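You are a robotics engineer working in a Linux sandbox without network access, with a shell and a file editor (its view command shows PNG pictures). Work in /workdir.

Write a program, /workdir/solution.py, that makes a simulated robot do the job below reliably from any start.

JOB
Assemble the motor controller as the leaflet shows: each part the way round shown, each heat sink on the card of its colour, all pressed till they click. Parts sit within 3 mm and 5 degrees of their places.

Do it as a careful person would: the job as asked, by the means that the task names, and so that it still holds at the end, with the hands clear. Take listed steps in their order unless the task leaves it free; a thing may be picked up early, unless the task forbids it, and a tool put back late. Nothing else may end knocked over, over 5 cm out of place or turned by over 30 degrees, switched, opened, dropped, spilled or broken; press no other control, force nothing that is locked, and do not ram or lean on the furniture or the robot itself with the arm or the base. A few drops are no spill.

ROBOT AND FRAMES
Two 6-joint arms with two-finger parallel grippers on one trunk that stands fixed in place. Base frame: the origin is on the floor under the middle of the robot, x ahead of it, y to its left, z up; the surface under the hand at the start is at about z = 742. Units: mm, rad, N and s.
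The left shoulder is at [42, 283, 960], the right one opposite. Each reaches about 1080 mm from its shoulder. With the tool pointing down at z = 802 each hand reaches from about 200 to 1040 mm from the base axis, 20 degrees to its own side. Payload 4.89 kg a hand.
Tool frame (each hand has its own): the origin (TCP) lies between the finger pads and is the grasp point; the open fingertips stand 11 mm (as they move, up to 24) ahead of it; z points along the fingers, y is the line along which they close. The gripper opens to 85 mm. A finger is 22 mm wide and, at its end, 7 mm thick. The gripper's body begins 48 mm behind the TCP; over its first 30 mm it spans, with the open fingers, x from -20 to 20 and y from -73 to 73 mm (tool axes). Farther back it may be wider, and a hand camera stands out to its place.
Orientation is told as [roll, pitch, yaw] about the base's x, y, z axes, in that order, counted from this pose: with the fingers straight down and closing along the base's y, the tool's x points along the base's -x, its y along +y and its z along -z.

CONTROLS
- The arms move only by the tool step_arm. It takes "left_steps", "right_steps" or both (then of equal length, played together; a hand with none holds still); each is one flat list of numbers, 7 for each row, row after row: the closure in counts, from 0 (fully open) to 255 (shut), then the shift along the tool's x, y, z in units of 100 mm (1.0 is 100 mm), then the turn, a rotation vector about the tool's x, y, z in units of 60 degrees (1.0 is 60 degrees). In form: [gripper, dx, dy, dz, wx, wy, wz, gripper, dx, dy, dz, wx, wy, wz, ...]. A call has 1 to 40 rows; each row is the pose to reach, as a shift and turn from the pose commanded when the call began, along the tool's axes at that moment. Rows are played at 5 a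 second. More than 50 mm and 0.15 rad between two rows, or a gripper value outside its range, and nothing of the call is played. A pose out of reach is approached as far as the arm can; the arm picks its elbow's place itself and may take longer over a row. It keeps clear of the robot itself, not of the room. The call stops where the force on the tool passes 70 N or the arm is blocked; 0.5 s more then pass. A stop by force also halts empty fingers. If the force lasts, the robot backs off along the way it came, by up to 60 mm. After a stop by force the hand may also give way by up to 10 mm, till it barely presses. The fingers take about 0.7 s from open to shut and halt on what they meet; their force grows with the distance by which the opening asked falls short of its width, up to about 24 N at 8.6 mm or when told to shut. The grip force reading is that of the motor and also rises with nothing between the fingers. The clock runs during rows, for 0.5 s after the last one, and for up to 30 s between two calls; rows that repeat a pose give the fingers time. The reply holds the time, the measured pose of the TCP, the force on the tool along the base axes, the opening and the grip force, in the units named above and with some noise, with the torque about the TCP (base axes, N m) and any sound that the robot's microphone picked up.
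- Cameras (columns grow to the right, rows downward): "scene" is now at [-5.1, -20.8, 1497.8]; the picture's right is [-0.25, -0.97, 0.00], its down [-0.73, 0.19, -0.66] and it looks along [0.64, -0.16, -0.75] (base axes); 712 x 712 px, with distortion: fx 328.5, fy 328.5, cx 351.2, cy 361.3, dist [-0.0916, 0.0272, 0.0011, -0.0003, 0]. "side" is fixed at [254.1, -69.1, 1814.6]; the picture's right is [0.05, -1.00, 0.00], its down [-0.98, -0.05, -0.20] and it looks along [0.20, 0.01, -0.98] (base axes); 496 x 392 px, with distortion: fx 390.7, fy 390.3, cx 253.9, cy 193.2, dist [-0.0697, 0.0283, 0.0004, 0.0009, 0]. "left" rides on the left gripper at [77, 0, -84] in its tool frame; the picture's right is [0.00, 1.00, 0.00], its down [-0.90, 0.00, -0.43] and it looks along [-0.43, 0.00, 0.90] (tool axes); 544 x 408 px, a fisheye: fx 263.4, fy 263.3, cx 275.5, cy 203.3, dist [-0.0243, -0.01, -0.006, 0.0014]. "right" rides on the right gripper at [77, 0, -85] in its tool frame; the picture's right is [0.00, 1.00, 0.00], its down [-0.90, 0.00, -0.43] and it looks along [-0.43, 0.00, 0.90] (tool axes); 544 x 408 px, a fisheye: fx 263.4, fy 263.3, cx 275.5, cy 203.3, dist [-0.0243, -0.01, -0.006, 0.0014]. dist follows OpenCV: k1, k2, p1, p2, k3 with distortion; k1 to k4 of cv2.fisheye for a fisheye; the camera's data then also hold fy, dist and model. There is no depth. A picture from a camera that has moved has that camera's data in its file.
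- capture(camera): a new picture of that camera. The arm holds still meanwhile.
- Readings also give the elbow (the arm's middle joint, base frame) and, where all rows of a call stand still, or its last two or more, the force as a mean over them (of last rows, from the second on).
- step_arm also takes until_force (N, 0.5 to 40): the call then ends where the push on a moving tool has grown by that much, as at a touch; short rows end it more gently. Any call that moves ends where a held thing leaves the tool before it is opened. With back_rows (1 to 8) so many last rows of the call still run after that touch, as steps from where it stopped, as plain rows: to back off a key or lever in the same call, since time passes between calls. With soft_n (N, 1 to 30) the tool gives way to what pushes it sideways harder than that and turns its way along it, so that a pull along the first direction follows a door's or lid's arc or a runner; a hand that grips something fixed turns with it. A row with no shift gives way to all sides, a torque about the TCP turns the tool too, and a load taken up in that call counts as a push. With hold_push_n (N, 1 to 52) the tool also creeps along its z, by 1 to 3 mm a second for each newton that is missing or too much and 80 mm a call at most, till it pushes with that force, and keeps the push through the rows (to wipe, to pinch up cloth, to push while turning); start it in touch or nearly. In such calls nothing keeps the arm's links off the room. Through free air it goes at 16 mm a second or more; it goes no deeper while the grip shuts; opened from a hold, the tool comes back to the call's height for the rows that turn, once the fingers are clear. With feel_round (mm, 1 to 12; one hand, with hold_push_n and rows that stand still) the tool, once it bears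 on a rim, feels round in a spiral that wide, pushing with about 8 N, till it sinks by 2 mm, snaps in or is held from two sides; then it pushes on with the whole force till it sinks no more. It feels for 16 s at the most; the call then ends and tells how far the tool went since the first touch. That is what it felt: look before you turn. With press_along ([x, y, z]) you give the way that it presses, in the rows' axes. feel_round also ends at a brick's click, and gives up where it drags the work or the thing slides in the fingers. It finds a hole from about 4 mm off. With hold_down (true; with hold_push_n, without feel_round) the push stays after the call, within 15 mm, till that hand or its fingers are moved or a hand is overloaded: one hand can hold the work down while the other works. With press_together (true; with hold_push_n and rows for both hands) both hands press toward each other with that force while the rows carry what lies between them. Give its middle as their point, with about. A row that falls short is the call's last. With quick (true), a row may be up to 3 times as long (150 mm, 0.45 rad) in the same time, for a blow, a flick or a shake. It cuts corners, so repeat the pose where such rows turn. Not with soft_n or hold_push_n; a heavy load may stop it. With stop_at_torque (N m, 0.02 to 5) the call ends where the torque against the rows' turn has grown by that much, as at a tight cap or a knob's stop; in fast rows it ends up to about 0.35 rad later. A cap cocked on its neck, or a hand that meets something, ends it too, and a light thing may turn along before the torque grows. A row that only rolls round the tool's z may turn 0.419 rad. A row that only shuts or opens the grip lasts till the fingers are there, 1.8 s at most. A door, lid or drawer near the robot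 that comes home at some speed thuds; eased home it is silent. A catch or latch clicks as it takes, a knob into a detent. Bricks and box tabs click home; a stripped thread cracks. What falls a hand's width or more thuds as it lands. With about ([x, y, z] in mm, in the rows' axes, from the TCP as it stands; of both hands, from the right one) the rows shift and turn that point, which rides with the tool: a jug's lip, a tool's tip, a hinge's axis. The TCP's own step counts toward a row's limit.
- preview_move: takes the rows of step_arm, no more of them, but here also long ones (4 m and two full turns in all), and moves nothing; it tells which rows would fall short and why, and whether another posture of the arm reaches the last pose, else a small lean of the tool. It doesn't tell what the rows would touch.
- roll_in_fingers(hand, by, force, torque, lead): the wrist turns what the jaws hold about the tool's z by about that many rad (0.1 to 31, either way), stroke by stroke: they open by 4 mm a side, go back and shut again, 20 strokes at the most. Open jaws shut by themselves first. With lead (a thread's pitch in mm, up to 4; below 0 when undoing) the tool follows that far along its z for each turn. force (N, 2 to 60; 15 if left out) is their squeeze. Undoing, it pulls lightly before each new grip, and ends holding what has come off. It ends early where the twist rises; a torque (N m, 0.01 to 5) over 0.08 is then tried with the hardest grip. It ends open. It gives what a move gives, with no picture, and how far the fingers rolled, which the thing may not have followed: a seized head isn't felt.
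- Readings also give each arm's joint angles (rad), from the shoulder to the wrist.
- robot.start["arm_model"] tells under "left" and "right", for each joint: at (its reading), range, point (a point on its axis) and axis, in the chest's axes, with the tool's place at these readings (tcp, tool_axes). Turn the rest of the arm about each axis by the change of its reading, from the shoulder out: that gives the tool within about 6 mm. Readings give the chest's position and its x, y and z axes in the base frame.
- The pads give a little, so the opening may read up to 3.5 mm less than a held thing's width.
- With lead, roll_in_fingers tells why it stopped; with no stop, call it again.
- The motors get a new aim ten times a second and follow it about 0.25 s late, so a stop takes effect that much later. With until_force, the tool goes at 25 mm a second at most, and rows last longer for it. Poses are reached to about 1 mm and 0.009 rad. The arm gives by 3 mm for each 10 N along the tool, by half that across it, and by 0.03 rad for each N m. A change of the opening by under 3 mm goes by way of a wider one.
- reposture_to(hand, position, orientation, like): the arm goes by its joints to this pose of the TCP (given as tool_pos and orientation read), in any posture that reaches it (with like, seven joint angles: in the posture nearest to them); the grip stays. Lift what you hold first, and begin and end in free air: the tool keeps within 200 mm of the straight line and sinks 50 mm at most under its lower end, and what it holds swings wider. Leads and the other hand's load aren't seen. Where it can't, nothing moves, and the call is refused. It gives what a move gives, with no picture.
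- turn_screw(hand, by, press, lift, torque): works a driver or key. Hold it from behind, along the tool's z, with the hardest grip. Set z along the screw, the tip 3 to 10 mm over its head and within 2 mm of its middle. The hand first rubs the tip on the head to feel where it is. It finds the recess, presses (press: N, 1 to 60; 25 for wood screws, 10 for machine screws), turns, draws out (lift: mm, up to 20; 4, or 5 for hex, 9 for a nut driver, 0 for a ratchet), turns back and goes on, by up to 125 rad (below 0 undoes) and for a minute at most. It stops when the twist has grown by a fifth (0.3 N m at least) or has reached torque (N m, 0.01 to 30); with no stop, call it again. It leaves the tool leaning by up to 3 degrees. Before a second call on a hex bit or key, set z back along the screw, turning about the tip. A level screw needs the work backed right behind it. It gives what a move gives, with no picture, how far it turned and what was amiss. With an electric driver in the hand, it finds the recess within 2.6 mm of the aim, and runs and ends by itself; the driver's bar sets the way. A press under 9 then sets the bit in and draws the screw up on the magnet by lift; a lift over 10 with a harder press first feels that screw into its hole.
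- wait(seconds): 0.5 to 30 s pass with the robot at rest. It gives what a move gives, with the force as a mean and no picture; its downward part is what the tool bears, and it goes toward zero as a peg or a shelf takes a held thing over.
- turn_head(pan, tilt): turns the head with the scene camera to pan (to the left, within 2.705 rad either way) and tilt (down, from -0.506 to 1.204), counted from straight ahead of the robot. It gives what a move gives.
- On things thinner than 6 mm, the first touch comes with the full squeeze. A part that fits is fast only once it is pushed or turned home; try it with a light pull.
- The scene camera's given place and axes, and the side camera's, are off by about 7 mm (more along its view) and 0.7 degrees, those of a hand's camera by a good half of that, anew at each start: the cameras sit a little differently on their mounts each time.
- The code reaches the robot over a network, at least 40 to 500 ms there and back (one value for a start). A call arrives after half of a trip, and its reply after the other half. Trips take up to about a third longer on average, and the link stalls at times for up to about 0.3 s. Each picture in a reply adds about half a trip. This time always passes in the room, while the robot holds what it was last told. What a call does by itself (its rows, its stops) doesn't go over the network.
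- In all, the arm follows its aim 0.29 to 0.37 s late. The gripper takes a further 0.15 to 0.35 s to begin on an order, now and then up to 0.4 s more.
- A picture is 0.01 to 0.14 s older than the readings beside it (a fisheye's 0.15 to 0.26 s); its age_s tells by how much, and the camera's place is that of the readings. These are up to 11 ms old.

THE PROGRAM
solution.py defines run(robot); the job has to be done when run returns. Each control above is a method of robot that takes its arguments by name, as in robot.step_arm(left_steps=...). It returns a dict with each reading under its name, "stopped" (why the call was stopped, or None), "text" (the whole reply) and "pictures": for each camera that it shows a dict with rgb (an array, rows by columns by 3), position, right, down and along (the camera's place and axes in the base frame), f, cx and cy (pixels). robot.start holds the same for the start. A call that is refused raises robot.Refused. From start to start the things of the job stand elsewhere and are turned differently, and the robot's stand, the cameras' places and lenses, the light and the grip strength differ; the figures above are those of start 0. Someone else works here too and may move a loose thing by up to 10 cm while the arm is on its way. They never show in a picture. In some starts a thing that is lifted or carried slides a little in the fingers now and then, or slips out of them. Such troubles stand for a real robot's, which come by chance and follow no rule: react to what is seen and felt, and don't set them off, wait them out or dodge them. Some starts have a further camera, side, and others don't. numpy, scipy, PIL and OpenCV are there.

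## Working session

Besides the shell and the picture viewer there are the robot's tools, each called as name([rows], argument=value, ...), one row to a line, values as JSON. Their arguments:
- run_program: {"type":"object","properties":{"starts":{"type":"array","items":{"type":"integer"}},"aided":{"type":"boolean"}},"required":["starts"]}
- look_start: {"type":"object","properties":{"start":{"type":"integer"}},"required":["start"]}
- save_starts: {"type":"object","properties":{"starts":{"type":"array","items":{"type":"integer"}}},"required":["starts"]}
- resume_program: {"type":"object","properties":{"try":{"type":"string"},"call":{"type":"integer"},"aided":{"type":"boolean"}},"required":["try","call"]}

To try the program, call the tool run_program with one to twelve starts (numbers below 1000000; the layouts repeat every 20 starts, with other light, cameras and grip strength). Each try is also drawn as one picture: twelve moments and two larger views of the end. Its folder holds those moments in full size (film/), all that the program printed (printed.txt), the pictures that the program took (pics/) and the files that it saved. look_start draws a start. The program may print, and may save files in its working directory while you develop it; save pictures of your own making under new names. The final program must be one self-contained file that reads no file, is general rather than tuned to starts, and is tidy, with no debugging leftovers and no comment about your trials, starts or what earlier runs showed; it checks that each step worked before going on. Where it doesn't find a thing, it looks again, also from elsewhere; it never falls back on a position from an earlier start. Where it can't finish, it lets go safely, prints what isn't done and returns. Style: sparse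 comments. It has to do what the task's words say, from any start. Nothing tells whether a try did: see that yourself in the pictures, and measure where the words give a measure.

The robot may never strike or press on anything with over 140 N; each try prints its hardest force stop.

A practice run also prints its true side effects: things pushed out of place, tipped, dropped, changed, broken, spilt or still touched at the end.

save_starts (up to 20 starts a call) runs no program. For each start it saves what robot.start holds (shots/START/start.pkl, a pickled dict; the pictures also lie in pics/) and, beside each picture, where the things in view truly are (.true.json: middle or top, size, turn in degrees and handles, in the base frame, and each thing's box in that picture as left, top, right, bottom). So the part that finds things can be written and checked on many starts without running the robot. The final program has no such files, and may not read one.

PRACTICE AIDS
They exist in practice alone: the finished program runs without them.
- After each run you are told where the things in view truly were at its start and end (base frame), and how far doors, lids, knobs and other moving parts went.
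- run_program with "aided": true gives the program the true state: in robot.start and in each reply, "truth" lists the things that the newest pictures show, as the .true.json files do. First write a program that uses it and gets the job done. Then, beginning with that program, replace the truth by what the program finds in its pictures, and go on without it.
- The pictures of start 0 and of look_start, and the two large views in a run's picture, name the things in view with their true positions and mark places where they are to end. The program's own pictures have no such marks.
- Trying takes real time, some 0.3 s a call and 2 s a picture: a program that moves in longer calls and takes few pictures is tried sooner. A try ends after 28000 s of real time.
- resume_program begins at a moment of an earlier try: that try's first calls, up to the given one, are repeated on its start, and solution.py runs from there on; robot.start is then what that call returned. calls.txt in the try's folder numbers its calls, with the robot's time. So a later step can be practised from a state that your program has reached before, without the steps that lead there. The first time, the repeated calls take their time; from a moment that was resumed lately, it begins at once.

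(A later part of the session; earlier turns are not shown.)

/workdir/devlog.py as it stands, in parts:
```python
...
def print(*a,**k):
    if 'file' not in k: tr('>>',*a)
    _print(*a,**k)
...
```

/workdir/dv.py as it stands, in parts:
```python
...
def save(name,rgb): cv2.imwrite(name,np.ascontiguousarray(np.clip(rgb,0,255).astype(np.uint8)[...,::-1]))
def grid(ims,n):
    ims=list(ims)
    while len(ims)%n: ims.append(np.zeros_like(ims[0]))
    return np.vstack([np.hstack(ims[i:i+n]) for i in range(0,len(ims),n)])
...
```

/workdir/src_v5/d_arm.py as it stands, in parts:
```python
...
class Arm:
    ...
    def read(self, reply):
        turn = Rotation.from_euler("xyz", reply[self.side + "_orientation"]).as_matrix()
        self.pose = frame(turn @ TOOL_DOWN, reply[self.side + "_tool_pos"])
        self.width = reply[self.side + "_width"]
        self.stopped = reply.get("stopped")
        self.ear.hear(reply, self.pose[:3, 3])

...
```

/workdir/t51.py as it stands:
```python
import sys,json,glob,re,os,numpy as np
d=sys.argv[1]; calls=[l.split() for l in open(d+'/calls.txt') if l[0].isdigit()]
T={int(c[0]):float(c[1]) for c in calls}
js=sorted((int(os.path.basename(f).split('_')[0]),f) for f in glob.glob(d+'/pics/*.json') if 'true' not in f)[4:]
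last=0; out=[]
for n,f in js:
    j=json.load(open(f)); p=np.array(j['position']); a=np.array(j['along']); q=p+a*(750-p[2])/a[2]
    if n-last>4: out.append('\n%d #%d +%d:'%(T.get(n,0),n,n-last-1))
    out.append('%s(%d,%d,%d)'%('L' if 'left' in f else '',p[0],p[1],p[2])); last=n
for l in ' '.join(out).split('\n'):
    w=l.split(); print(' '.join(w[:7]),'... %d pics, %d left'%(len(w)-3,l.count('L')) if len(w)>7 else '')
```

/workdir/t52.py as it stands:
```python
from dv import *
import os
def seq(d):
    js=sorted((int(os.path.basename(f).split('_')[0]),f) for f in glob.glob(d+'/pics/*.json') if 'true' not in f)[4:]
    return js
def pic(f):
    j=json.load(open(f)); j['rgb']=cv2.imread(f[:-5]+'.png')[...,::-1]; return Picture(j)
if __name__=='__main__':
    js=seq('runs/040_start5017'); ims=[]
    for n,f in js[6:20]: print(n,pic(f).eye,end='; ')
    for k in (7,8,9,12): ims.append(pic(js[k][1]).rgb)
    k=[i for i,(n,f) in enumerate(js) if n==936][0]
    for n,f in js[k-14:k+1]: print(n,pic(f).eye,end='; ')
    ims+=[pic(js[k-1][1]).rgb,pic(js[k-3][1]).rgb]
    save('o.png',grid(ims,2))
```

run_program(starts=[6000,6001,6003,6004,6005,6006,6008,6009,6011,6013,6016,6018])

```text
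start 6000: the program ran to its end; ended at 1039 s after 504 calls; force stops 0; side effects: none; picture: runs/041_start6000/film.png
truly, at the start (base frame, mm): red driver card middle [466.0, 174.0, 750.0], turned 159.0 degrees; red heat sink middle [421.0, -173.0, 750.0], turned -33.0 degrees; purple driver card middle [744.0, 144.0, 750.0], turned -69.0 degrees; purple heat sink middle [641.0, 131.0, 750.0], turned 22.0 degrees; blue driver card middle [377.0, -42.0, 750.0], turned -62.0 degrees; blue heat sink middle [745.0, -42.0, 750.0], turned 82.0 degrees; green terminal block middle [445.0, -81.0, 752.0], turned 51.0 degrees; green terminal block middle [666.0, -59.0, 752.0], turned -160.0 degrees; green terminal block middle [710.0, -100.0, 752.0], turned 30.0 degrees; orange terminal block middle [558.0, -371.0, 752.0], turned 103.0 degrees; black relay middle [727.0, -447.0, 756.0], turned -72.0 degrees; black relay middle [447.0, -243.0, 756.0], turned -28.0 degrees; black relay middle [684.0, -222.0, 756.0], turned -63.0 degrees; red blade fuse middle [720.0, -167.0, 744.0], turned 115.0 degrees; yellow blade fuse middle [582.0, 105.0, 744.0], turned 123.0 degrees; processor module middle [475.0, 100.0, 749.0], turned -152.0 degrees
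truly, at the end (base frame, mm): red driver card middle [577.0, -60.0, 772.0], turned -89.0 degrees; red heat sink middle [577.0, -60.0, 784.0], turned -90.0 degrees; purple driver card middle [577.0, -108.0, 773.0], turned -90.0 degrees; purple heat sink middle [577.0, -108.0, 784.0], turned 90.0 degrees; blue driver card middle [577.0, -156.0, 773.0], turned -90.0 degrees; blue heat sink middle [577.0, -156.0, 784.0], turned 90.0 degrees; green terminal block middle [623.0, -156.0, 775.0], turned 90.0 degrees; green terminal block middle [623.0, -60.0, 775.0], turned -90.0 degrees; green terminal block middle [623.0, -108.0, 775.0], turned 91.0 degrees; orange terminal block middle [623.0, -226.0, 775.0], turned -90.0 degrees; black relay middle [585.0, -204.0, 779.0], turned -90.0 degrees; black relay middle [513.0, -204.0, 779.0], turned -90.0 degrees; black relay middle [549.0, -204.0, 779.0], turned -89.0 degrees; red blade fuse middle [585.0, -248.0, 776.0], turned 90.0 degrees; yellow blade fuse middle [553.0, -248.0, 776.0], turned 90.0 degrees; processor module middle [515.0, -61.0, 771.0], turned -90.0 degrees
All 19 parts have clicked in.

start 6001: the program ran to its end; ended at 1455 s after 653 calls; force stops 0; side effects: none; picture: runs/041_start6001/film.png
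truly, at the start (base frame, mm): red driver card middle [420.0, 2.0, 750.0], turned -81.0 degrees; red heat sink middle [669.0, 91.0, 750.0], turned 78.0 degrees; purple driver card middle [532.0, 53.0, 750.0], turned 104.0 degrees; purple heat sink middle [700.0, -47.0, 750.0], turned 58.0 degrees; blue driver card middle [436.0, -110.0, 750.0], turned -51.0 degrees; blue heat sink middle [494.0, -235.0, 750.0], turned -54.0 degrees; green terminal block middle [794.0, -305.0, 752.0], turned 117.0 degrees; green terminal block middle [447.0, -267.0, 752.0], turned -153.0 degrees; green terminal block middle [484.0, -468.0, 752.0], turned -53.0 degrees; orange terminal block middle [440.0, -339.0, 752.0], turned 168.0 degrees; black relay middle [602.0, -419.0, 756.0], turned 40.0 degrees; black relay middle [767.0, -366.0, 756.0], turned 6.0 degrees; black relay middle [411.0, -474.0, 756.0], turned 157.0 degrees; red blade fuse middle [819.0, -388.0, 744.0], turned -104.0 degrees; yellow blade fuse middle [505.0, -304.0, 744.0], turned 28.0 degrees; processor module middle [902.0, 29.0, 749.0], turned 47.0 degrees
truly, at the end (base frame, mm): red driver card middle [627.0, -160.0, 772.0], turned -90.0 degrees; red heat sink middle [627.0, -160.0, 784.0], turned 91.0 degrees; purple driver card middle [627.0, -208.0, 772.0], turned -90.0 degrees; purple heat sink middle [627.0, -208.0, 784.0], turned 90.0 degrees; blue driver card middle [627.0, -256.0, 773.0], turned -89.0 degrees; blue heat sink middle [627.0, -256.0, 784.0], turned -90.0 degrees; green terminal block middle [673.0, -160.0, 775.0], turned 90.0 degrees; green terminal block middle [673.0, -208.0, 775.0], turned -90.0 degrees; green terminal block middle [673.0, -256.0, 775.0], turned -90.0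 degrees; orange terminal block middle [673.0, -326.0, 775.0], turned 90.0 degrees; black relay middle [563.0, -304.0, 779.0], turned -90.0 degrees; black relay middle [599.0, -304.0, 779.0], turned -90.0 degrees; black relay middle [635.0, -304.0, 779.0], turned -89.0 degrees; red blade fuse middle [635.0, -348.0, 776.0], turned 90.0 degrees; yellow blade fuse middle [603.0, -348.0, 775.0], turned 90.0 degrees; processor module middle [565.0, -161.0, 771.0], turned -90.0 degrees
All 19 parts have clicked in.

start 6003: the program ran to its end; ended at 1011 s after 491 calls; force stops 0; side effects: none; picture: runs/041_start6003/film.png
truly, at the start (base frame, mm): red driver card middle [741.0, 130.0, 750.0], turned -65.0 degrees; red heat sink middle [521.0, 75.0, 750.0], turned -85.0 degrees; purple driver card middle [431.0, -90.0, 750.0], turned 116.0 degrees; purple heat sink middle [417.0, -30.0, 750.0], turned -150.0 degrees; blue driver card middle [356.0, 95.0, 750.0], turned -78.0 degrees; blue heat sink middle [651.0, 93.0, 750.0], turned -39.0 degrees; green terminal block middle [627.0, -382.0, 752.0], turned 179.0 degrees; green terminal block middle [838.0, -426.0, 752.0], turned -157.0 degrees; green terminal block middle [381.0, -203.0, 752.0], turned 62.0 degrees; orange terminal block middle [650.0, -338.0, 752.0], turned -165.0 degrees; black relay middle [280.0, -278.0, 756.0], turned 115.0 degrees; black relay middle [421.0, -301.0, 756.0], turned 40.0 degrees; black relay middle [362.0, -115.0, 756.0], turned -67.0 degrees; red blade fuse middle [749.0, -268.0, 744.0], turned 3.0 degrees; yellow blade fuse middle [657.0, 47.0, 744.0], turned -57.0 degrees; processor module middle [604.0, 152.0, 749.0], turned -95.0 degrees
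truly, at the end (base frame, mm): red driver card middle [577.0, -60.0, 772.0], turned -90.0 degrees; red heat sink middle [577.0, -60.0, 784.0], turned -90.0 degrees; purple driver card middle [577.0, -108.0, 772.0], turned -90.0 degrees; purple heat sink middle [577.0, -108.0, 784.0], turned -90.0 degrees; blue driver card middle [577.0, -156.0, 772.0], turned -90.0 degrees; blue heat sink middle [577.0, -156.0, 784.0], turned -90.0 degrees; green terminal block middle [623.0, -156.0, 775.0], turned 90.0 degrees; green terminal block middle [623.0, -108.0, 775.0], turned -90.0 degrees; green terminal block middle [623.0, -60.0, 775.0], turned 90.0 degrees; orange terminal block middle [623.0, -226.0, 775.0], turned -90.0 degrees; black relay middle [585.0, -204.0, 779.0], turned -91.0 degrees; black relay middle [549.0, -204.0, 779.0], turned -90.0 degrees; black relay middle [513.0, -204.0, 779.0], turned -90.0 degrees; red blade fuse middle [585.0, -248.0, 775.0], turned 90.0 degrees; yellow blade fuse middle [553.0, -248.0, 775.0], turned 90.0 degrees; processor module middle [515.0, -61.0, 771.0], turned -90.0 degrees
All 19 parts have clicked in.

start 6004: the program did not end by itself; ended at 770 s after 325 calls; force stops 0; side effects: none; picture: runs/041_start6004/film.png
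truly, at the start (base frame, mm): red driver card middle [634.0, 11.0, 750.0], turned -123.0 degrees; red heat sink middle [426.0, 117.0, 750.0], turned 114.0 degrees; purple driver card middle [808.0, 68.0, 750.0], turned 95.0 degrees; purple heat sink middle [658.0, 137.0, 750.0], turned -43.0 degrees; blue driver card middle [818.0, -73.0, 750.0], turned -155.0 degrees; blue heat sink middle [423.0, -61.0, 750.0], turned 7.0 degrees; green terminal block middle [466.0, -348.0, 752.0], turned 11.0 degrees; green terminal block middle [549.0, -276.0, 752.0], turned 137.0 degrees; green terminal block middle [811.0, -474.0, 752.0], turned -100.0 degrees; orange terminal block middle [658.0, -339.0, 752.0], turned 151.0 degrees; black relay middle [454.0, -112.0, 756.0], turned -168.0 degrees; black relay middle [599.0, -360.0, 756.0], turned 71.0 degrees; black relay middle [612.0, -443.0, 756.0], turned 131.0 degrees; red blade fuse middle [822.0, -136.0, 744.0], turned -76.0 degrees; yellow blade fuse middle [662.0, -506.0, 744.0], turned 38.0 degrees; processor module middle [591.0, 215.0, 749.0], turned -129.0 degrees
truly, at the end (base frame, mm): red driver card middle [677.0, -60.0, 772.0], turned -90.0 degrees; red heat sink middle [677.0, -60.0, 784.0], turned 90.0 degrees; purple driver card middle [677.0, -108.0, 772.0], turned -90.0 degrees; purple heat sink middle [677.0, -108.0, 784.0], turned -90.0 degrees; blue driver card middle [677.0, -156.0, 772.0], turned -90.0 degrees; blue heat sink middle [677.0, -156.0, 784.0], turned 90.0 degrees; green terminal block middle [723.0, -60.0, 775.0], turned 90.0 degrees; green terminal block middle [723.0, -108.0, 775.0], turned 90.0 degrees; green terminal block middle [723.0, -156.0, 775.0], turned -90.0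 degrees; orange terminal block middle [723.0, -226.0, 775.0], turned -90.0 degrees; black relay middle [685.0, -204.0, 779.0], turned -90.0 degrees; black relay middle [649.0, -204.0, 779.0], turned -90.0 degrees; black relay middle [613.0, -204.0, 779.0], turned -90.0 degrees; red blade fuse middle [822.0, -136.0, 744.0], turned -76.0 degrees; yellow blade fuse middle [662.0, -506.0, 744.0], turned 38.0 degrees; processor module middle [591.0, 215.0, 749.0], turned -129.0 degrees

start 6005: the program ran to its end; ended at 1211 s after 504 calls; force stops 0; side effects: none; picture: runs/041_start6005/film.png
truly, at the start (base frame, mm): red driver card middle [711.0, 82.0, 750.0], turned 175.0 degrees; red heat sink middle [719.0, 14.0, 750.0], turned -29.0 degrees; purple driver card middle [422.0, -88.0, 750.0], turned 117.0 degrees; purple heat sink middle [427.0, -206.0, 750.0], turned -93.0 degrees; blue driver card middle [770.0, -149.0, 750.0], turned 40.0 degrees; blue heat sink middle [533.0, 130.0, 750.0], turned -68.0 degrees; green terminal block middle [466.0, -21.0, 752.0], turned 146.0 degrees; green terminal block middle [744.0, -522.0, 752.0], turned -134.0 degrees; green terminal block middle [402.0, -332.0, 752.0], turned -136.0 degrees; orange terminal block middle [531.0, -349.0, 752.0], turned -10.0 degrees; black relay middle [580.0, -371.0, 756.0], turned -16.0 degrees; black relay middle [737.0, -210.0, 756.0], turned -15.0 degrees; black relay middle [650.0, -447.0, 756.0], turned 91.0 degrees; red blade fuse middle [785.0, -263.0, 744.0], turned -154.0 degrees; yellow blade fuse middle [364.0, -223.0, 744.0], turned -135.0 degrees; processor module middle [490.0, -98.0, 749.0], turned 156.0 degrees
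truly, at the end (base frame, mm): red driver card middle [627.0, -60.0, 772.0], turned -90.0 degrees; red heat sink middle [627.0, -60.0, 784.0], turned -90.0 degrees; purple driver card middle [627.0, -108.0, 772.0], turned -90.0 degrees; purple heat sink middle [627.0, -108.0, 784.0], turned -90.0 degrees; blue driver card middle [627.0, -156.0, 773.0], turned -89.0 degrees; blue heat sink middle [627.0, -156.0, 784.0], turned -90.0 degrees; green terminal block middle [673.0, -108.0, 775.0], turned 90.0 degrees; green terminal block middle [673.0, -156.0, 775.0], turned -90.0 degrees; green terminal block middle [673.0, -60.0, 775.0], turned -90.0 degrees; orange terminal block middle [673.0, -226.0, 775.0], turned 90.0 degrees; black relay middle [635.0, -204.0, 779.0], turned -90.0 degrees; black relay middle [599.0, -204.0, 779.0], turned -90.0 degrees; black relay middle [563.0, -204.0, 779.0], turned -90.0 degrees; red blade fuse middle [635.0, -248.0, 775.0], turned 90.0 degrees; yellow blade fuse middle [603.0, -247.0, 776.0], turned 90.0 degrees; processor module middle [565.0, -61.0, 771.0], turned -90.0 degrees
All 19 parts have clicked in.

start 6006: the program ran to its end; ended at 1043 s after 532 calls; force stops 0; side effects: none; picture: runs/041_start6006/film.png
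truly, at the start (base frame, mm): red driver card middle [720.0, -85.0, 750.0], turned -129.0 degrees; red heat sink middle [802.0, 93.0, 750.0], turned -18.0 degrees; purple driver card middle [496.0, 69.0, 750.0], turned 130.0 degrees; purple heat sink middle [641.0, 123.0, 750.0], turned -154.0 degrees; blue driver card middle [634.0, 53.0, 750.0], turned 68.0 degrees; blue heat sink middle [394.0, -156.0, 750.0], turned 121.0 degrees; green terminal block middle [684.0, -237.0, 752.0], turned -31.0 degrees; green terminal block middle [365.0, -332.0, 752.0], turned 138.0 degrees; green terminal block middle [693.0, -286.0, 752.0], turned -126.0 degrees; orange terminal block middle [557.0, -538.0, 752.0], turned 117.0 degrees; black relay middle [511.0, -481.0, 756.0], turned -107.0 degrees; black relay middle [444.0, -321.0, 756.0], turned 52.0 degrees; black relay middle [738.0, -265.0, 756.0], turned 39.0 degrees; red blade fuse middle [700.0, -506.0, 744.0], turned -48.0 degrees; yellow blade fuse middle [743.0, -201.0, 744.0], turned 29.0 degrees; processor module middle [511.0, -321.0, 749.0], turned -93.0 degrees
truly, at the end (base frame, mm): red driver card middle [577.0, -60.0, 772.0], turned -90.0 degrees; red heat sink middle [577.0, -60.0, 784.0], turned -90.0 degrees; purple driver card middle [577.0, -108.0, 772.0], turned -89.0 degrees; purple heat sink middle [577.0, -108.0, 784.0], turned -90.0 degrees; blue driver card middle [577.0, -156.0, 772.0], turned -90.0 degrees; blue heat sink middle [577.0, -156.0, 784.0], turned 90.0 degrees; green terminal block middle [623.0, -60.0, 775.0], turned -91.0 degrees; green terminal block middle [623.0, -156.0, 775.0], turned 90.0 degrees; green terminal block middle [623.0, -108.0, 775.0], turned -90.0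 degrees; orange terminal block middle [623.0, -226.0, 775.0], turned -90.0 degrees; black relay middle [513.0, -204.0, 779.0], turned -90.0 degrees; black relay middle [549.0, -204.0, 779.0], turned -91.0 degrees; black relay middle [585.0, -204.0, 779.0], turned -90.0 degrees; red blade fuse middle [585.0, -248.0, 775.0], turned 90.0 degrees; yellow blade fuse middle [553.0, -248.0, 775.0], turned 90.0 degrees; processor module middle [515.0, -61.0, 771.0], turned -90.0 degrees
All 19 parts have clicked in.

start 6008: the program ran to its end; ended at 1238 s after 586 calls; force stops 0; side effects: none; picture: runs/041_start6008/film.png
truly, at the start (base frame, mm): red driver card middle [702.0, 88.0, 750.0], turned -109.0 degrees; red heat sink middle [547.0, 28.0, 750.0], turned 143.0 degrees; purple driver card middle [754.0, -285.0, 750.0], turned 100.0 degrees; purple heat sink middle [374.0, -29.0, 750.0], turned -96.0 degrees; blue driver card middle [842.0, 156.0, 750.0], turned -154.0 degrees; blue heat sink middle [556.0, 174.0, 750.0], turned -136.0 degrees; green terminal block middle [504.0, -162.0, 752.0], turned 2.0 degrees; green terminal block middle [574.0, -343.0, 752.0], turned -12.0 degrees; green terminal block middle [421.0, -68.0, 752.0], turned 174.0 degrees; orange terminal block middle [833.0, -406.0, 752.0], turned 133.0 degrees; black relay middle [753.0, -202.0, 756.0], turned 123.0 degrees; black relay middle [507.0, -355.0, 756.0], turned -3.0 degrees; black relay middle [699.0, -343.0, 756.0], turned 143.0 degrees; red blade fuse middle [599.0, -450.0, 744.0], turned -135.0 degrees; yellow blade fuse middle [647.0, -367.0, 744.0], turned 93.0 degrees; processor module middle [700.0, 193.0, 749.0], turned -71.0 degrees
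truly, at the end (base frame, mm): red driver card middle [627.0, -60.0, 772.0], turned -89.0 degrees; red heat sink middle [627.0, -60.0, 784.0], turned 90.0 degrees; purple driver card middle [627.0, -108.0, 772.0], turned -91.0 degrees; purple heat sink middle [627.0, -108.0, 784.0], turned -90.0 degrees; blue driver card middle [627.0, -156.0, 772.0], turned -90.0 degrees; blue heat sink middle [627.0, -156.0, 784.0], turned -90.0 degrees; green terminal block middle [673.0, -156.0, 775.0], turned 90.0 degrees; green terminal block middle [673.0, -108.0, 775.0], turned -90.0 degrees; green terminal block middle [673.0, -60.0, 775.0], turned 90.0 degrees; orange terminal block middle [673.0, -226.0, 775.0], turned 90.0 degrees; black relay middle [635.0, -204.0, 779.0], turned -90.0 degrees; black relay middle [563.0, -204.0, 779.0], turned -90.0 degrees; black relay middle [599.0, -204.0, 779.0], turned -90.0 degrees; red blade fuse middle [635.0, -248.0, 776.0], turned -90.0 degrees; yellow blade fuse middle [603.0, -248.0, 775.0], turned -90.0 degrees; processor module middle [565.0, -61.0, 771.0], turned -90.0 degrees
All 19 parts have clicked in.

start 6009: the program ran to its end; ended at 945 s after 481 calls; force stops 0; side effects: none; picture: runs/041_start6009/film.png
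truly, at the start (base frame, mm): red driver card middle [614.0, 54.0, 750.0], turned 31.0 degrees; red heat sink middle [547.0, 51.0, 750.0], turned -84.0 degrees; purple driver card middle [810.0, -9.0, 750.0], turned 10.0 degrees; purple heat sink middle [498.0, -228.0, 750.0], turned 97.0 degrees; blue driver card middle [589.0, 144.0, 750.0], turned -56.0 degrees; blue heat sink middle [708.0, 212.0, 750.0], turned 62.0 degrees; green terminal block middle [493.0, -131.0, 752.0], turned -18.0 degrees; green terminal block middle [831.0, -288.0, 752.0], turned -113.0 degrees; green terminal block middle [561.0, -336.0, 752.0], turned -176.0 degrees; orange terminal block middle [468.0, -289.0, 752.0], turned -126.0 degrees; black relay middle [798.0, -182.0, 756.0], turned 1.0 degrees; black relay middle [619.0, -474.0, 756.0], turned -145.0 degrees; black relay middle [783.0, -222.0, 756.0], turned 162.0 degrees; red blade fuse middle [782.0, -281.0, 744.0], turned 105.0 degrees; yellow blade fuse middle [709.0, -353.0, 744.0], turned 72.0 degrees; processor module middle [762.0, 155.0, 749.0], turned -161.0 degrees
truly, at the end (base frame, mm): red driver card middle [677.0, -60.0, 772.0], turned -90.0 degrees; red heat sink middle [677.0, -60.0, 784.0], turned -90.0 degrees; purple driver card middle [677.0, -108.0, 773.0], turned -89.0 degrees; purple heat sink middle [677.0, -108.0, 784.0], turned 90.0 degrees; blue driver card middle [677.0, -156.0, 772.0], turned -90.0 degrees; blue heat sink middle [677.0, -156.0, 784.0], turned 90.0 degrees; green terminal block middle [723.0, -60.0, 775.0], turned -90.0 degrees; green terminal block middle [723.0, -108.0, 775.0], turned -90.0 degrees; green terminal block middle [723.0, -156.0, 775.0], turned -90.0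 degrees; orange terminal block middle [723.0, -226.0, 775.0], turned -90.0 degrees; black relay middle [685.0, -204.0, 779.0], turned -90.0 degrees; black relay middle [613.0, -204.0, 779.0], turned -90.0 degrees; black relay middle [649.0, -204.0, 779.0], turned -90.0 degrees; red blade fuse middle [685.0, -248.0, 775.0], turned 90.0 degrees; yellow blade fuse middle [653.0, -248.0, 776.0], turned 90.0 degrees; processor module middle [615.0, -61.0, 771.0], turned -90.0 degrees
All 19 parts have clicked in.

start 6011: the program ran to its end; ended at 1240 s after 556 calls; force stops 0; side effects: none; picture: runs/041_start6011/film.png
truly, at the start (base frame, mm): red driver card middle [583.0, 56.0, 750.0], turned -1.0 degrees; red heat sink middle [715.0, 197.0, 750.0], turned -130.0 degrees; purple driver card middle [650.0, 47.0, 750.0], turned 119.0 degrees; purple heat sink middle [442.0, -51.0, 750.0], turned -118.0 degrees; blue driver card middle [347.0, -134.0, 750.0], turned -171.0 degrees; blue heat sink middle [736.0, -76.0, 750.0], turned 18.0 degrees; green terminal block middle [450.0, -152.0, 752.0], turned -76.0 degrees; green terminal block middle [617.0, -303.0, 752.0], turned -110.0 degrees; green terminal block middle [560.0, -497.0, 752.0], turned 87.0 degrees; orange terminal block middle [409.0, -236.0, 752.0], turned -179.0 degrees; black relay middle [452.0, -278.0, 756.0], turned -153.0 degrees; black relay middle [675.0, -179.0, 756.0], turned -115.0 degrees; black relay middle [666.0, -469.0, 756.0], turned 91.0 degrees; red blade fuse middle [394.0, -179.0, 744.0], turned 5.0 degrees; yellow blade fuse middle [643.0, -359.0, 744.0], turned 141.0 degrees; processor module middle [596.0, 203.0, 749.0], turned 179.0 degrees
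truly, at the end (base frame, mm): red driver card middle [577.0, -60.0, 772.0], turned -90.0 degrees; red heat sink middle [577.0, -60.0, 784.0], turned -90.0 degrees; purple driver card middle [577.0, -108.0, 772.0], turned -90.0 degrees; purple heat sink middle [577.0, -108.0, 784.0], turned -90.0 degrees; blue driver card middle [577.0, -156.0, 772.0], turned -90.0 degrees; blue heat sink middle [577.0, -156.0, 784.0], turned 90.0 degrees; green terminal block middle [623.0, -60.0, 775.0], turned -90.0 degrees; green terminal block middle [623.0, -156.0, 775.0], turned -90.0 degrees; green terminal block middle [623.0, -108.0, 775.0], turned 90.0 degrees; orange terminal block middle [623.0, -226.0, 775.0], turned -90.0 degrees; black relay middle [513.0, -204.0, 779.0], turned -90.0 degrees; black relay middle [585.0, -204.0, 779.0], turned -90.0 degrees; black relay middle [549.0, -204.0, 779.0], turned -90.0 degrees; red blade fuse middle [585.0, -248.0, 775.0], turned 90.0 degrees; yellow blade fuse middle [553.0, -248.0, 775.0], turned 90.0 degrees; processor module middle [515.0, -61.0, 771.0], turned -90.0 degrees
All 19 parts have clicked in.

start 6013: the program ran to its end; ended at 1053 s after 482 calls; force stops 0; side effects: none; picture: runs/041_start6013/film.png
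truly, at the start (base frame, mm): red driver card middle [340.0, -11.0, 750.0], turned -69.0 degrees; red heat sink middle [664.0, 76.0, 750.0], turned 1.0 degrees; purple driver card middle [488.0, -243.0, 750.0], turned -166.0 degrees; purple heat sink middle [507.0, -13.0, 750.0], turned 81.0 degrees; blue driver card middle [780.0, 134.0, 750.0], turned -137.0 degrees; blue heat sink middle [705.0, 29.0, 750.0], turned -125.0 degrees; green terminal block middle [544.0, -407.0, 752.0], turned 89.0 degrees; green terminal block middle [750.0, -99.0, 752.0], turned -82.0 degrees; green terminal block middle [754.0, -535.0, 752.0], turned -54.0 degrees; orange terminal block middle [381.0, -253.0, 752.0], turned -177.0 degrees; black relay middle [492.0, -107.0, 756.0], turned 111.0 degrees; black relay middle [672.0, -389.0, 756.0], turned 137.0 degrees; black relay middle [429.0, -277.0, 756.0], turned 151.0 degrees; red blade fuse middle [694.0, -338.0, 746.0], turned 178.0 degrees; yellow blade fuse middle [735.0, -211.0, 744.0], turned 22.0 degrees; processor module middle [628.0, 149.0, 749.0], turned 8.0 degrees
truly, at the end (base frame, mm): red driver card middle [627.0, -110.0, 772.0], turned -90.0 degrees; red heat sink middle [627.0, -110.0, 784.0], turned 91.0 degrees; purple driver card middle [627.0, -158.0, 772.0], turned -90.0 degrees; purple heat sink middle [627.0, -158.0, 784.0], turned 90.0 degrees; blue driver card middle [627.0, -206.0, 772.0], turned -90.0 degrees; blue heat sink middle [627.0, -206.0, 784.0], turned -90.0 degrees; green terminal block middle [673.0, -206.0, 775.0], turned 90.0 degrees; green terminal block middle [673.0, -110.0, 775.0], turned -90.0 degrees; green terminal block middle [673.0, -158.0, 775.0], turned -90.0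 degrees; orange terminal block middle [673.0, -276.0, 775.0], turned -90.0 degrees; black relay middle [563.0, -254.0, 779.0], turned -90.0 degrees; black relay middle [599.0, -254.0, 779.0], turned -90.0 degrees; black relay middle [635.0, -254.0, 779.0], turned -90.0 degrees; red blade fuse middle [635.0, -297.0, 776.0], turned 90.0 degrees; yellow blade fuse middle [603.0, -298.0, 775.0], turned 90.0 degrees; processor module middle [565.0, -111.0, 771.0], turned -90.0 degrees
All 19 parts have clicked in.

start 6016: the program ran to its end; ended at 1478 s after 593 calls; force stops 0; side effects: none; picture: runs/041_start6016/film.png
truly, at the start (base frame, mm): red driver card middle [710.0, -88.0, 750.0], turned -166.0 degrees; red heat sink middle [768.0, -75.0, 750.0], turned 131.0 degrees; purple driver card middle [805.0, 117.0, 750.0], turned -99.0 degrees; purple heat sink middle [477.0, -67.0, 750.0], turned 104.0 degrees; blue driver card middle [403.0, -119.0, 750.0], turned -72.0 degrees; blue heat sink middle [523.0, -3.0, 750.0], turned -106.0 degrees; green terminal block middle [488.0, -273.0, 752.0], turned -20.0 degrees; green terminal block middle [764.0, -218.0, 752.0], turned 132.0 degrees; green terminal block middle [443.0, -440.0, 752.0], turned -158.0 degrees; orange terminal block middle [684.0, -375.0, 752.0], turned 77.0 degrees; black relay middle [693.0, -446.0, 756.0], turned 124.0 degrees; black relay middle [704.0, -582.0, 756.0], turned -79.0 degrees; black relay middle [485.0, -128.0, 756.0], turned -162.0 degrees; red blade fuse middle [756.0, -552.0, 744.0], turned 130.0 degrees; yellow blade fuse middle [793.0, -185.0, 744.0], turned -161.0 degrees; processor module middle [653.0, 2.0, 749.0], turned -1.0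 degrees
truly, at the end (base frame, mm): red driver card middle [627.0, -110.0, 772.0], turned -90.0 degrees; red heat sink middle [627.0, -110.0, 784.0], turned 90.0 degrees; purple driver card middle [627.0, -158.0, 772.0], turned -90.0 degrees; purple heat sink middle [627.0, -158.0, 784.0], turned 90.0 degrees; blue driver card middle [627.0, -206.0, 772.0], turned -90.0 degrees; blue heat sink middle [627.0, -206.0, 784.0], turned -90.0 degrees; green terminal block middle [673.0, -158.0, 775.0], turned -90.0 degrees; green terminal block middle [673.0, -110.0, 775.0], turned 90.0 degrees; green terminal block middle [673.0, -206.0, 775.0], turned -90.0 degrees; orange terminal block middle [673.0, -276.0, 775.0], turned 90.0 degrees; black relay middle [563.0, -254.0, 779.0], turned -90.0 degrees; black relay middle [635.0, -254.0, 779.0], turned -90.0 degrees; black relay middle [599.0, -254.0, 779.0], turned -90.0 degrees; red blade fuse middle [635.0, -298.0, 775.0], turned 90.0 degrees; yellow blade fuse middle [603.0, -298.0, 775.0], turned 90.0 degrees; processor module middle [565.0, -111.0, 771.0], turned -90.0 degrees
All 19 parts have clicked in.

start 6018: the program ran to its end; ended at 958 s after 489 calls; force stops 0; side effects: none; picture: runs/041_start6018/film.png
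truly, at the start (base frame, mm): red driver card middle [771.0, 161.0, 750.0], turned 75.0 degrees; red heat sink middle [664.0, 33.0, 750.0], turned 50.0 degrees; purple driver card middle [486.0, -37.0, 750.0], turned -160.0 degrees; purple heat sink middle [710.0, 99.0, 750.0], turned -85.0 degrees; blue driver card middle [520.0, -261.0, 750.0], turned -16.0 degrees; blue heat sink middle [730.0, 17.0, 750.0], turned -124.0 degrees; green terminal block middle [629.0, -346.0, 752.0], turned -108.0 degrees; green terminal block middle [880.0, -503.0, 752.0], turned -51.0 degrees; green terminal block middle [673.0, -381.0, 752.0], turned 36.0 degrees; orange terminal block middle [497.0, -103.0, 752.0], turned 115.0 degrees; black relay middle [578.0, -370.0, 756.0], turned -2.0 degrees; black relay middle [678.0, -340.0, 756.0], turned 160.0 degrees; black relay middle [790.0, -495.0, 756.0], turned 7.0 degrees; red blade fuse middle [396.0, -295.0, 744.0], turned 156.0 degrees; yellow blade fuse middle [786.0, -274.0, 744.0], turned 131.0 degrees; processor module middle [576.0, 63.0, 749.0], turned -124.0 degrees
truly, at the end (base frame, mm): red driver card middle [677.0, -60.0, 772.0], turned -90.0 degrees; red heat sink middle [677.0, -60.0, 784.0], turned 90.0 degrees; purple driver card middle [677.0, -108.0, 772.0], turned -89.0 degrees; purple heat sink middle [677.0, -108.0, 784.0], turned -90.0 degrees; blue driver card middle [677.0, -156.0, 772.0], turned -89.0 degrees; blue heat sink middle [677.0, -156.0, 784.0], turned -90.0 degrees; green terminal block middle [723.0, -156.0, 775.0], turned 90.0 degrees; green terminal block middle [723.0, -60.0, 775.0], turned -89.0 degrees; green terminal block middle [723.0, -108.0, 775.0], turned 90.0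 degrees; orange terminal block middle [723.0, -226.0, 775.0], turned 90.0 degrees; black relay middle [685.0, -204.0, 779.0], turned -90.0 degrees; black relay middle [613.0, -204.0, 779.0], turned -90.0 degrees; black relay middle [649.0, -204.0, 779.0], turned -91.0 degrees; red blade fuse middle [685.0, -247.0, 775.0], turned 90.0 degrees; yellow blade fuse middle [653.0, -247.0, 776.0], turned 90.0 degrees; processor module middle [615.0, -61.0, 771.0], turned -90.0 degrees
All 19 parts have clicked in.
```

```bash
cd /workdir; ls runs/041_start6004; cat runs/041_start6004/printed.txt; tail -8 runs/041_start6004/calls.txt; python3 t51.py runs/041_start6004 | tail -12; cmp solution.py runs/041_start6004/solution.py; free -m; cat /sys/fs/cgroup/memory.max /sys/fs/cgroup/memory.peak /sys/fs/cgroup/memory.events 2>/dev/null; dmesg 2>/dev/null | tail -5
```

```text
calls.txt
film
film.png
pics
printed.txt
solution.py
318 749.4 s step_arm
319 751.3 s step_arm
320 753.9 s step_arm
321 756.2 s step_arm
322 758.4 s step_arm
323 759.9 s step_arm
324 769.3 s step_arm
325 769.7 s capture
555 #230 +9: (677,-134,906) 
575 #240 +9: (712,81,933) 
606 #252 +11: (677,-183,904) 
622 #261 +8: (348,-68,932) 
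648 #272 +10: (676,-233,905) 
670 #282 +9: (379,-117,937) 
693 #293 +10: (683,-282,901) 
733 #310 +16: (669,-389,939) 
756 #321 +10: (572,-203,901) 
0 #340 +18: (679,-373,924) 
0 #350 +9: (614,-293,894) 
0 #369 +18: (739,-156,926) 
               total        used        free      shared  buff/cache   available
Mem:            3984         338        3693          13         153        3646
Swap:              0           0           0
```

View /workdir/runs/041_start6004/film.png

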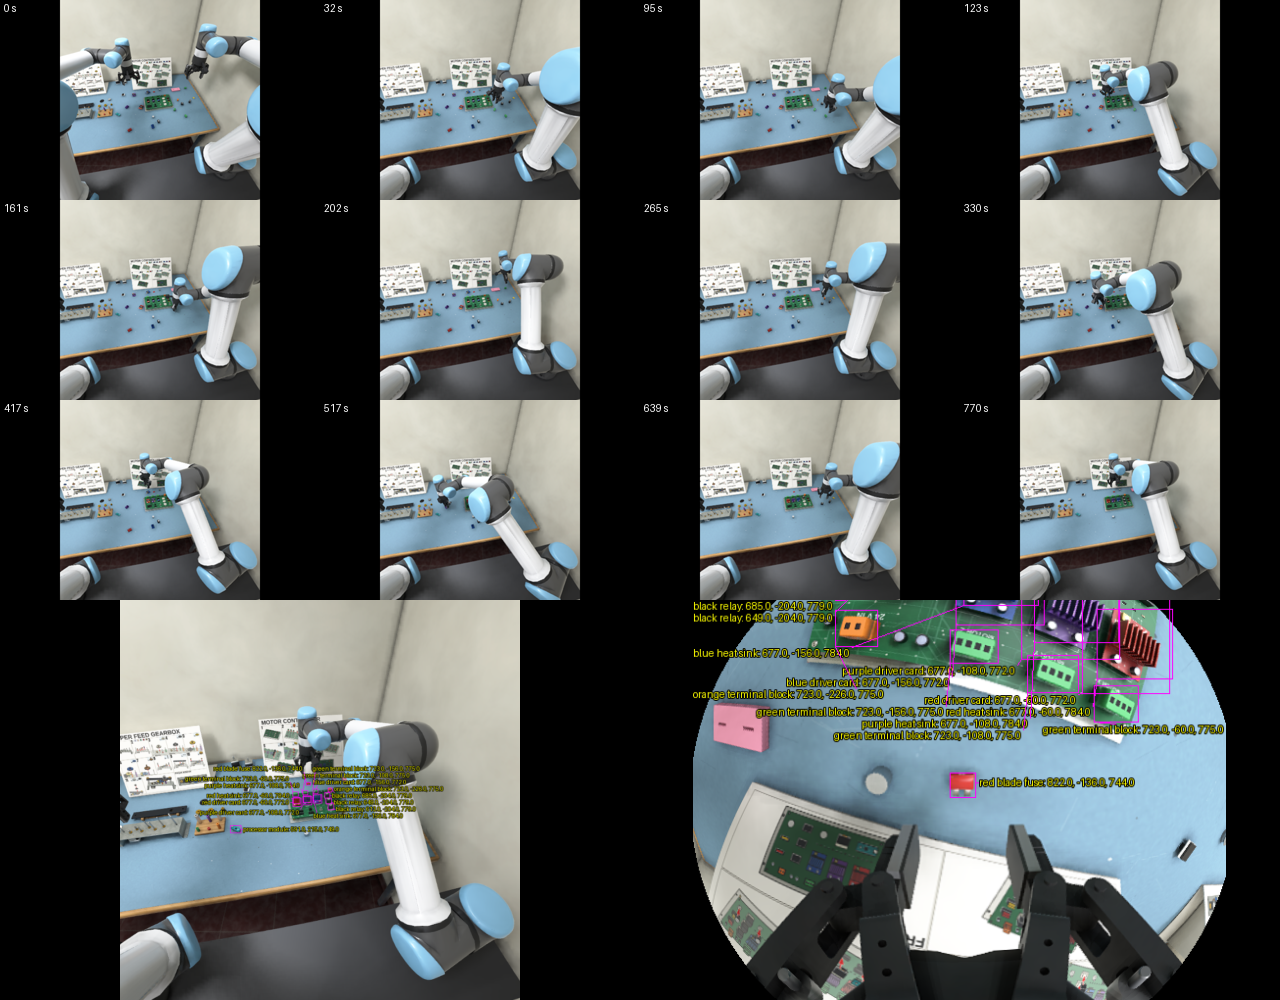

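```bash
cd /workdir && cat > t59.py <<'EOF'
from t52 import *
from PIL import Image
ims=[]; ends=[]
for d in sorted(glob.glob(sys.argv[1])):
    js=seq(d)
    if 'All 19' not in open(d+'/printed.txt').read(): continue
    p=pic(js[-1][1]); im=np.clip(p.rgb,0,255).astype(np.uint8)[:330,52:492].copy()
    cv2.putText(im,d[-4:],(5,20),0,0.7,(255,255,0),2); ims.append(im)
save('o.png',grid(ims,4))
print(Image.open(sorted(glob.glob(d+'/film/*'))[-1]).size, os.listdir(d+'/film'))
EOF
python3 t59.py 'runs/041_*'
```

```text
(640, 400) ['09_677s.png', '08_547s.png', '04_178s.png', '11_958s.png', '02_95s.png', '05_223s.png', '06_317s.png', '00_0s.png', '03_121s.png', '07_392s.png', '01_26s.png', '10_884s.png']
```

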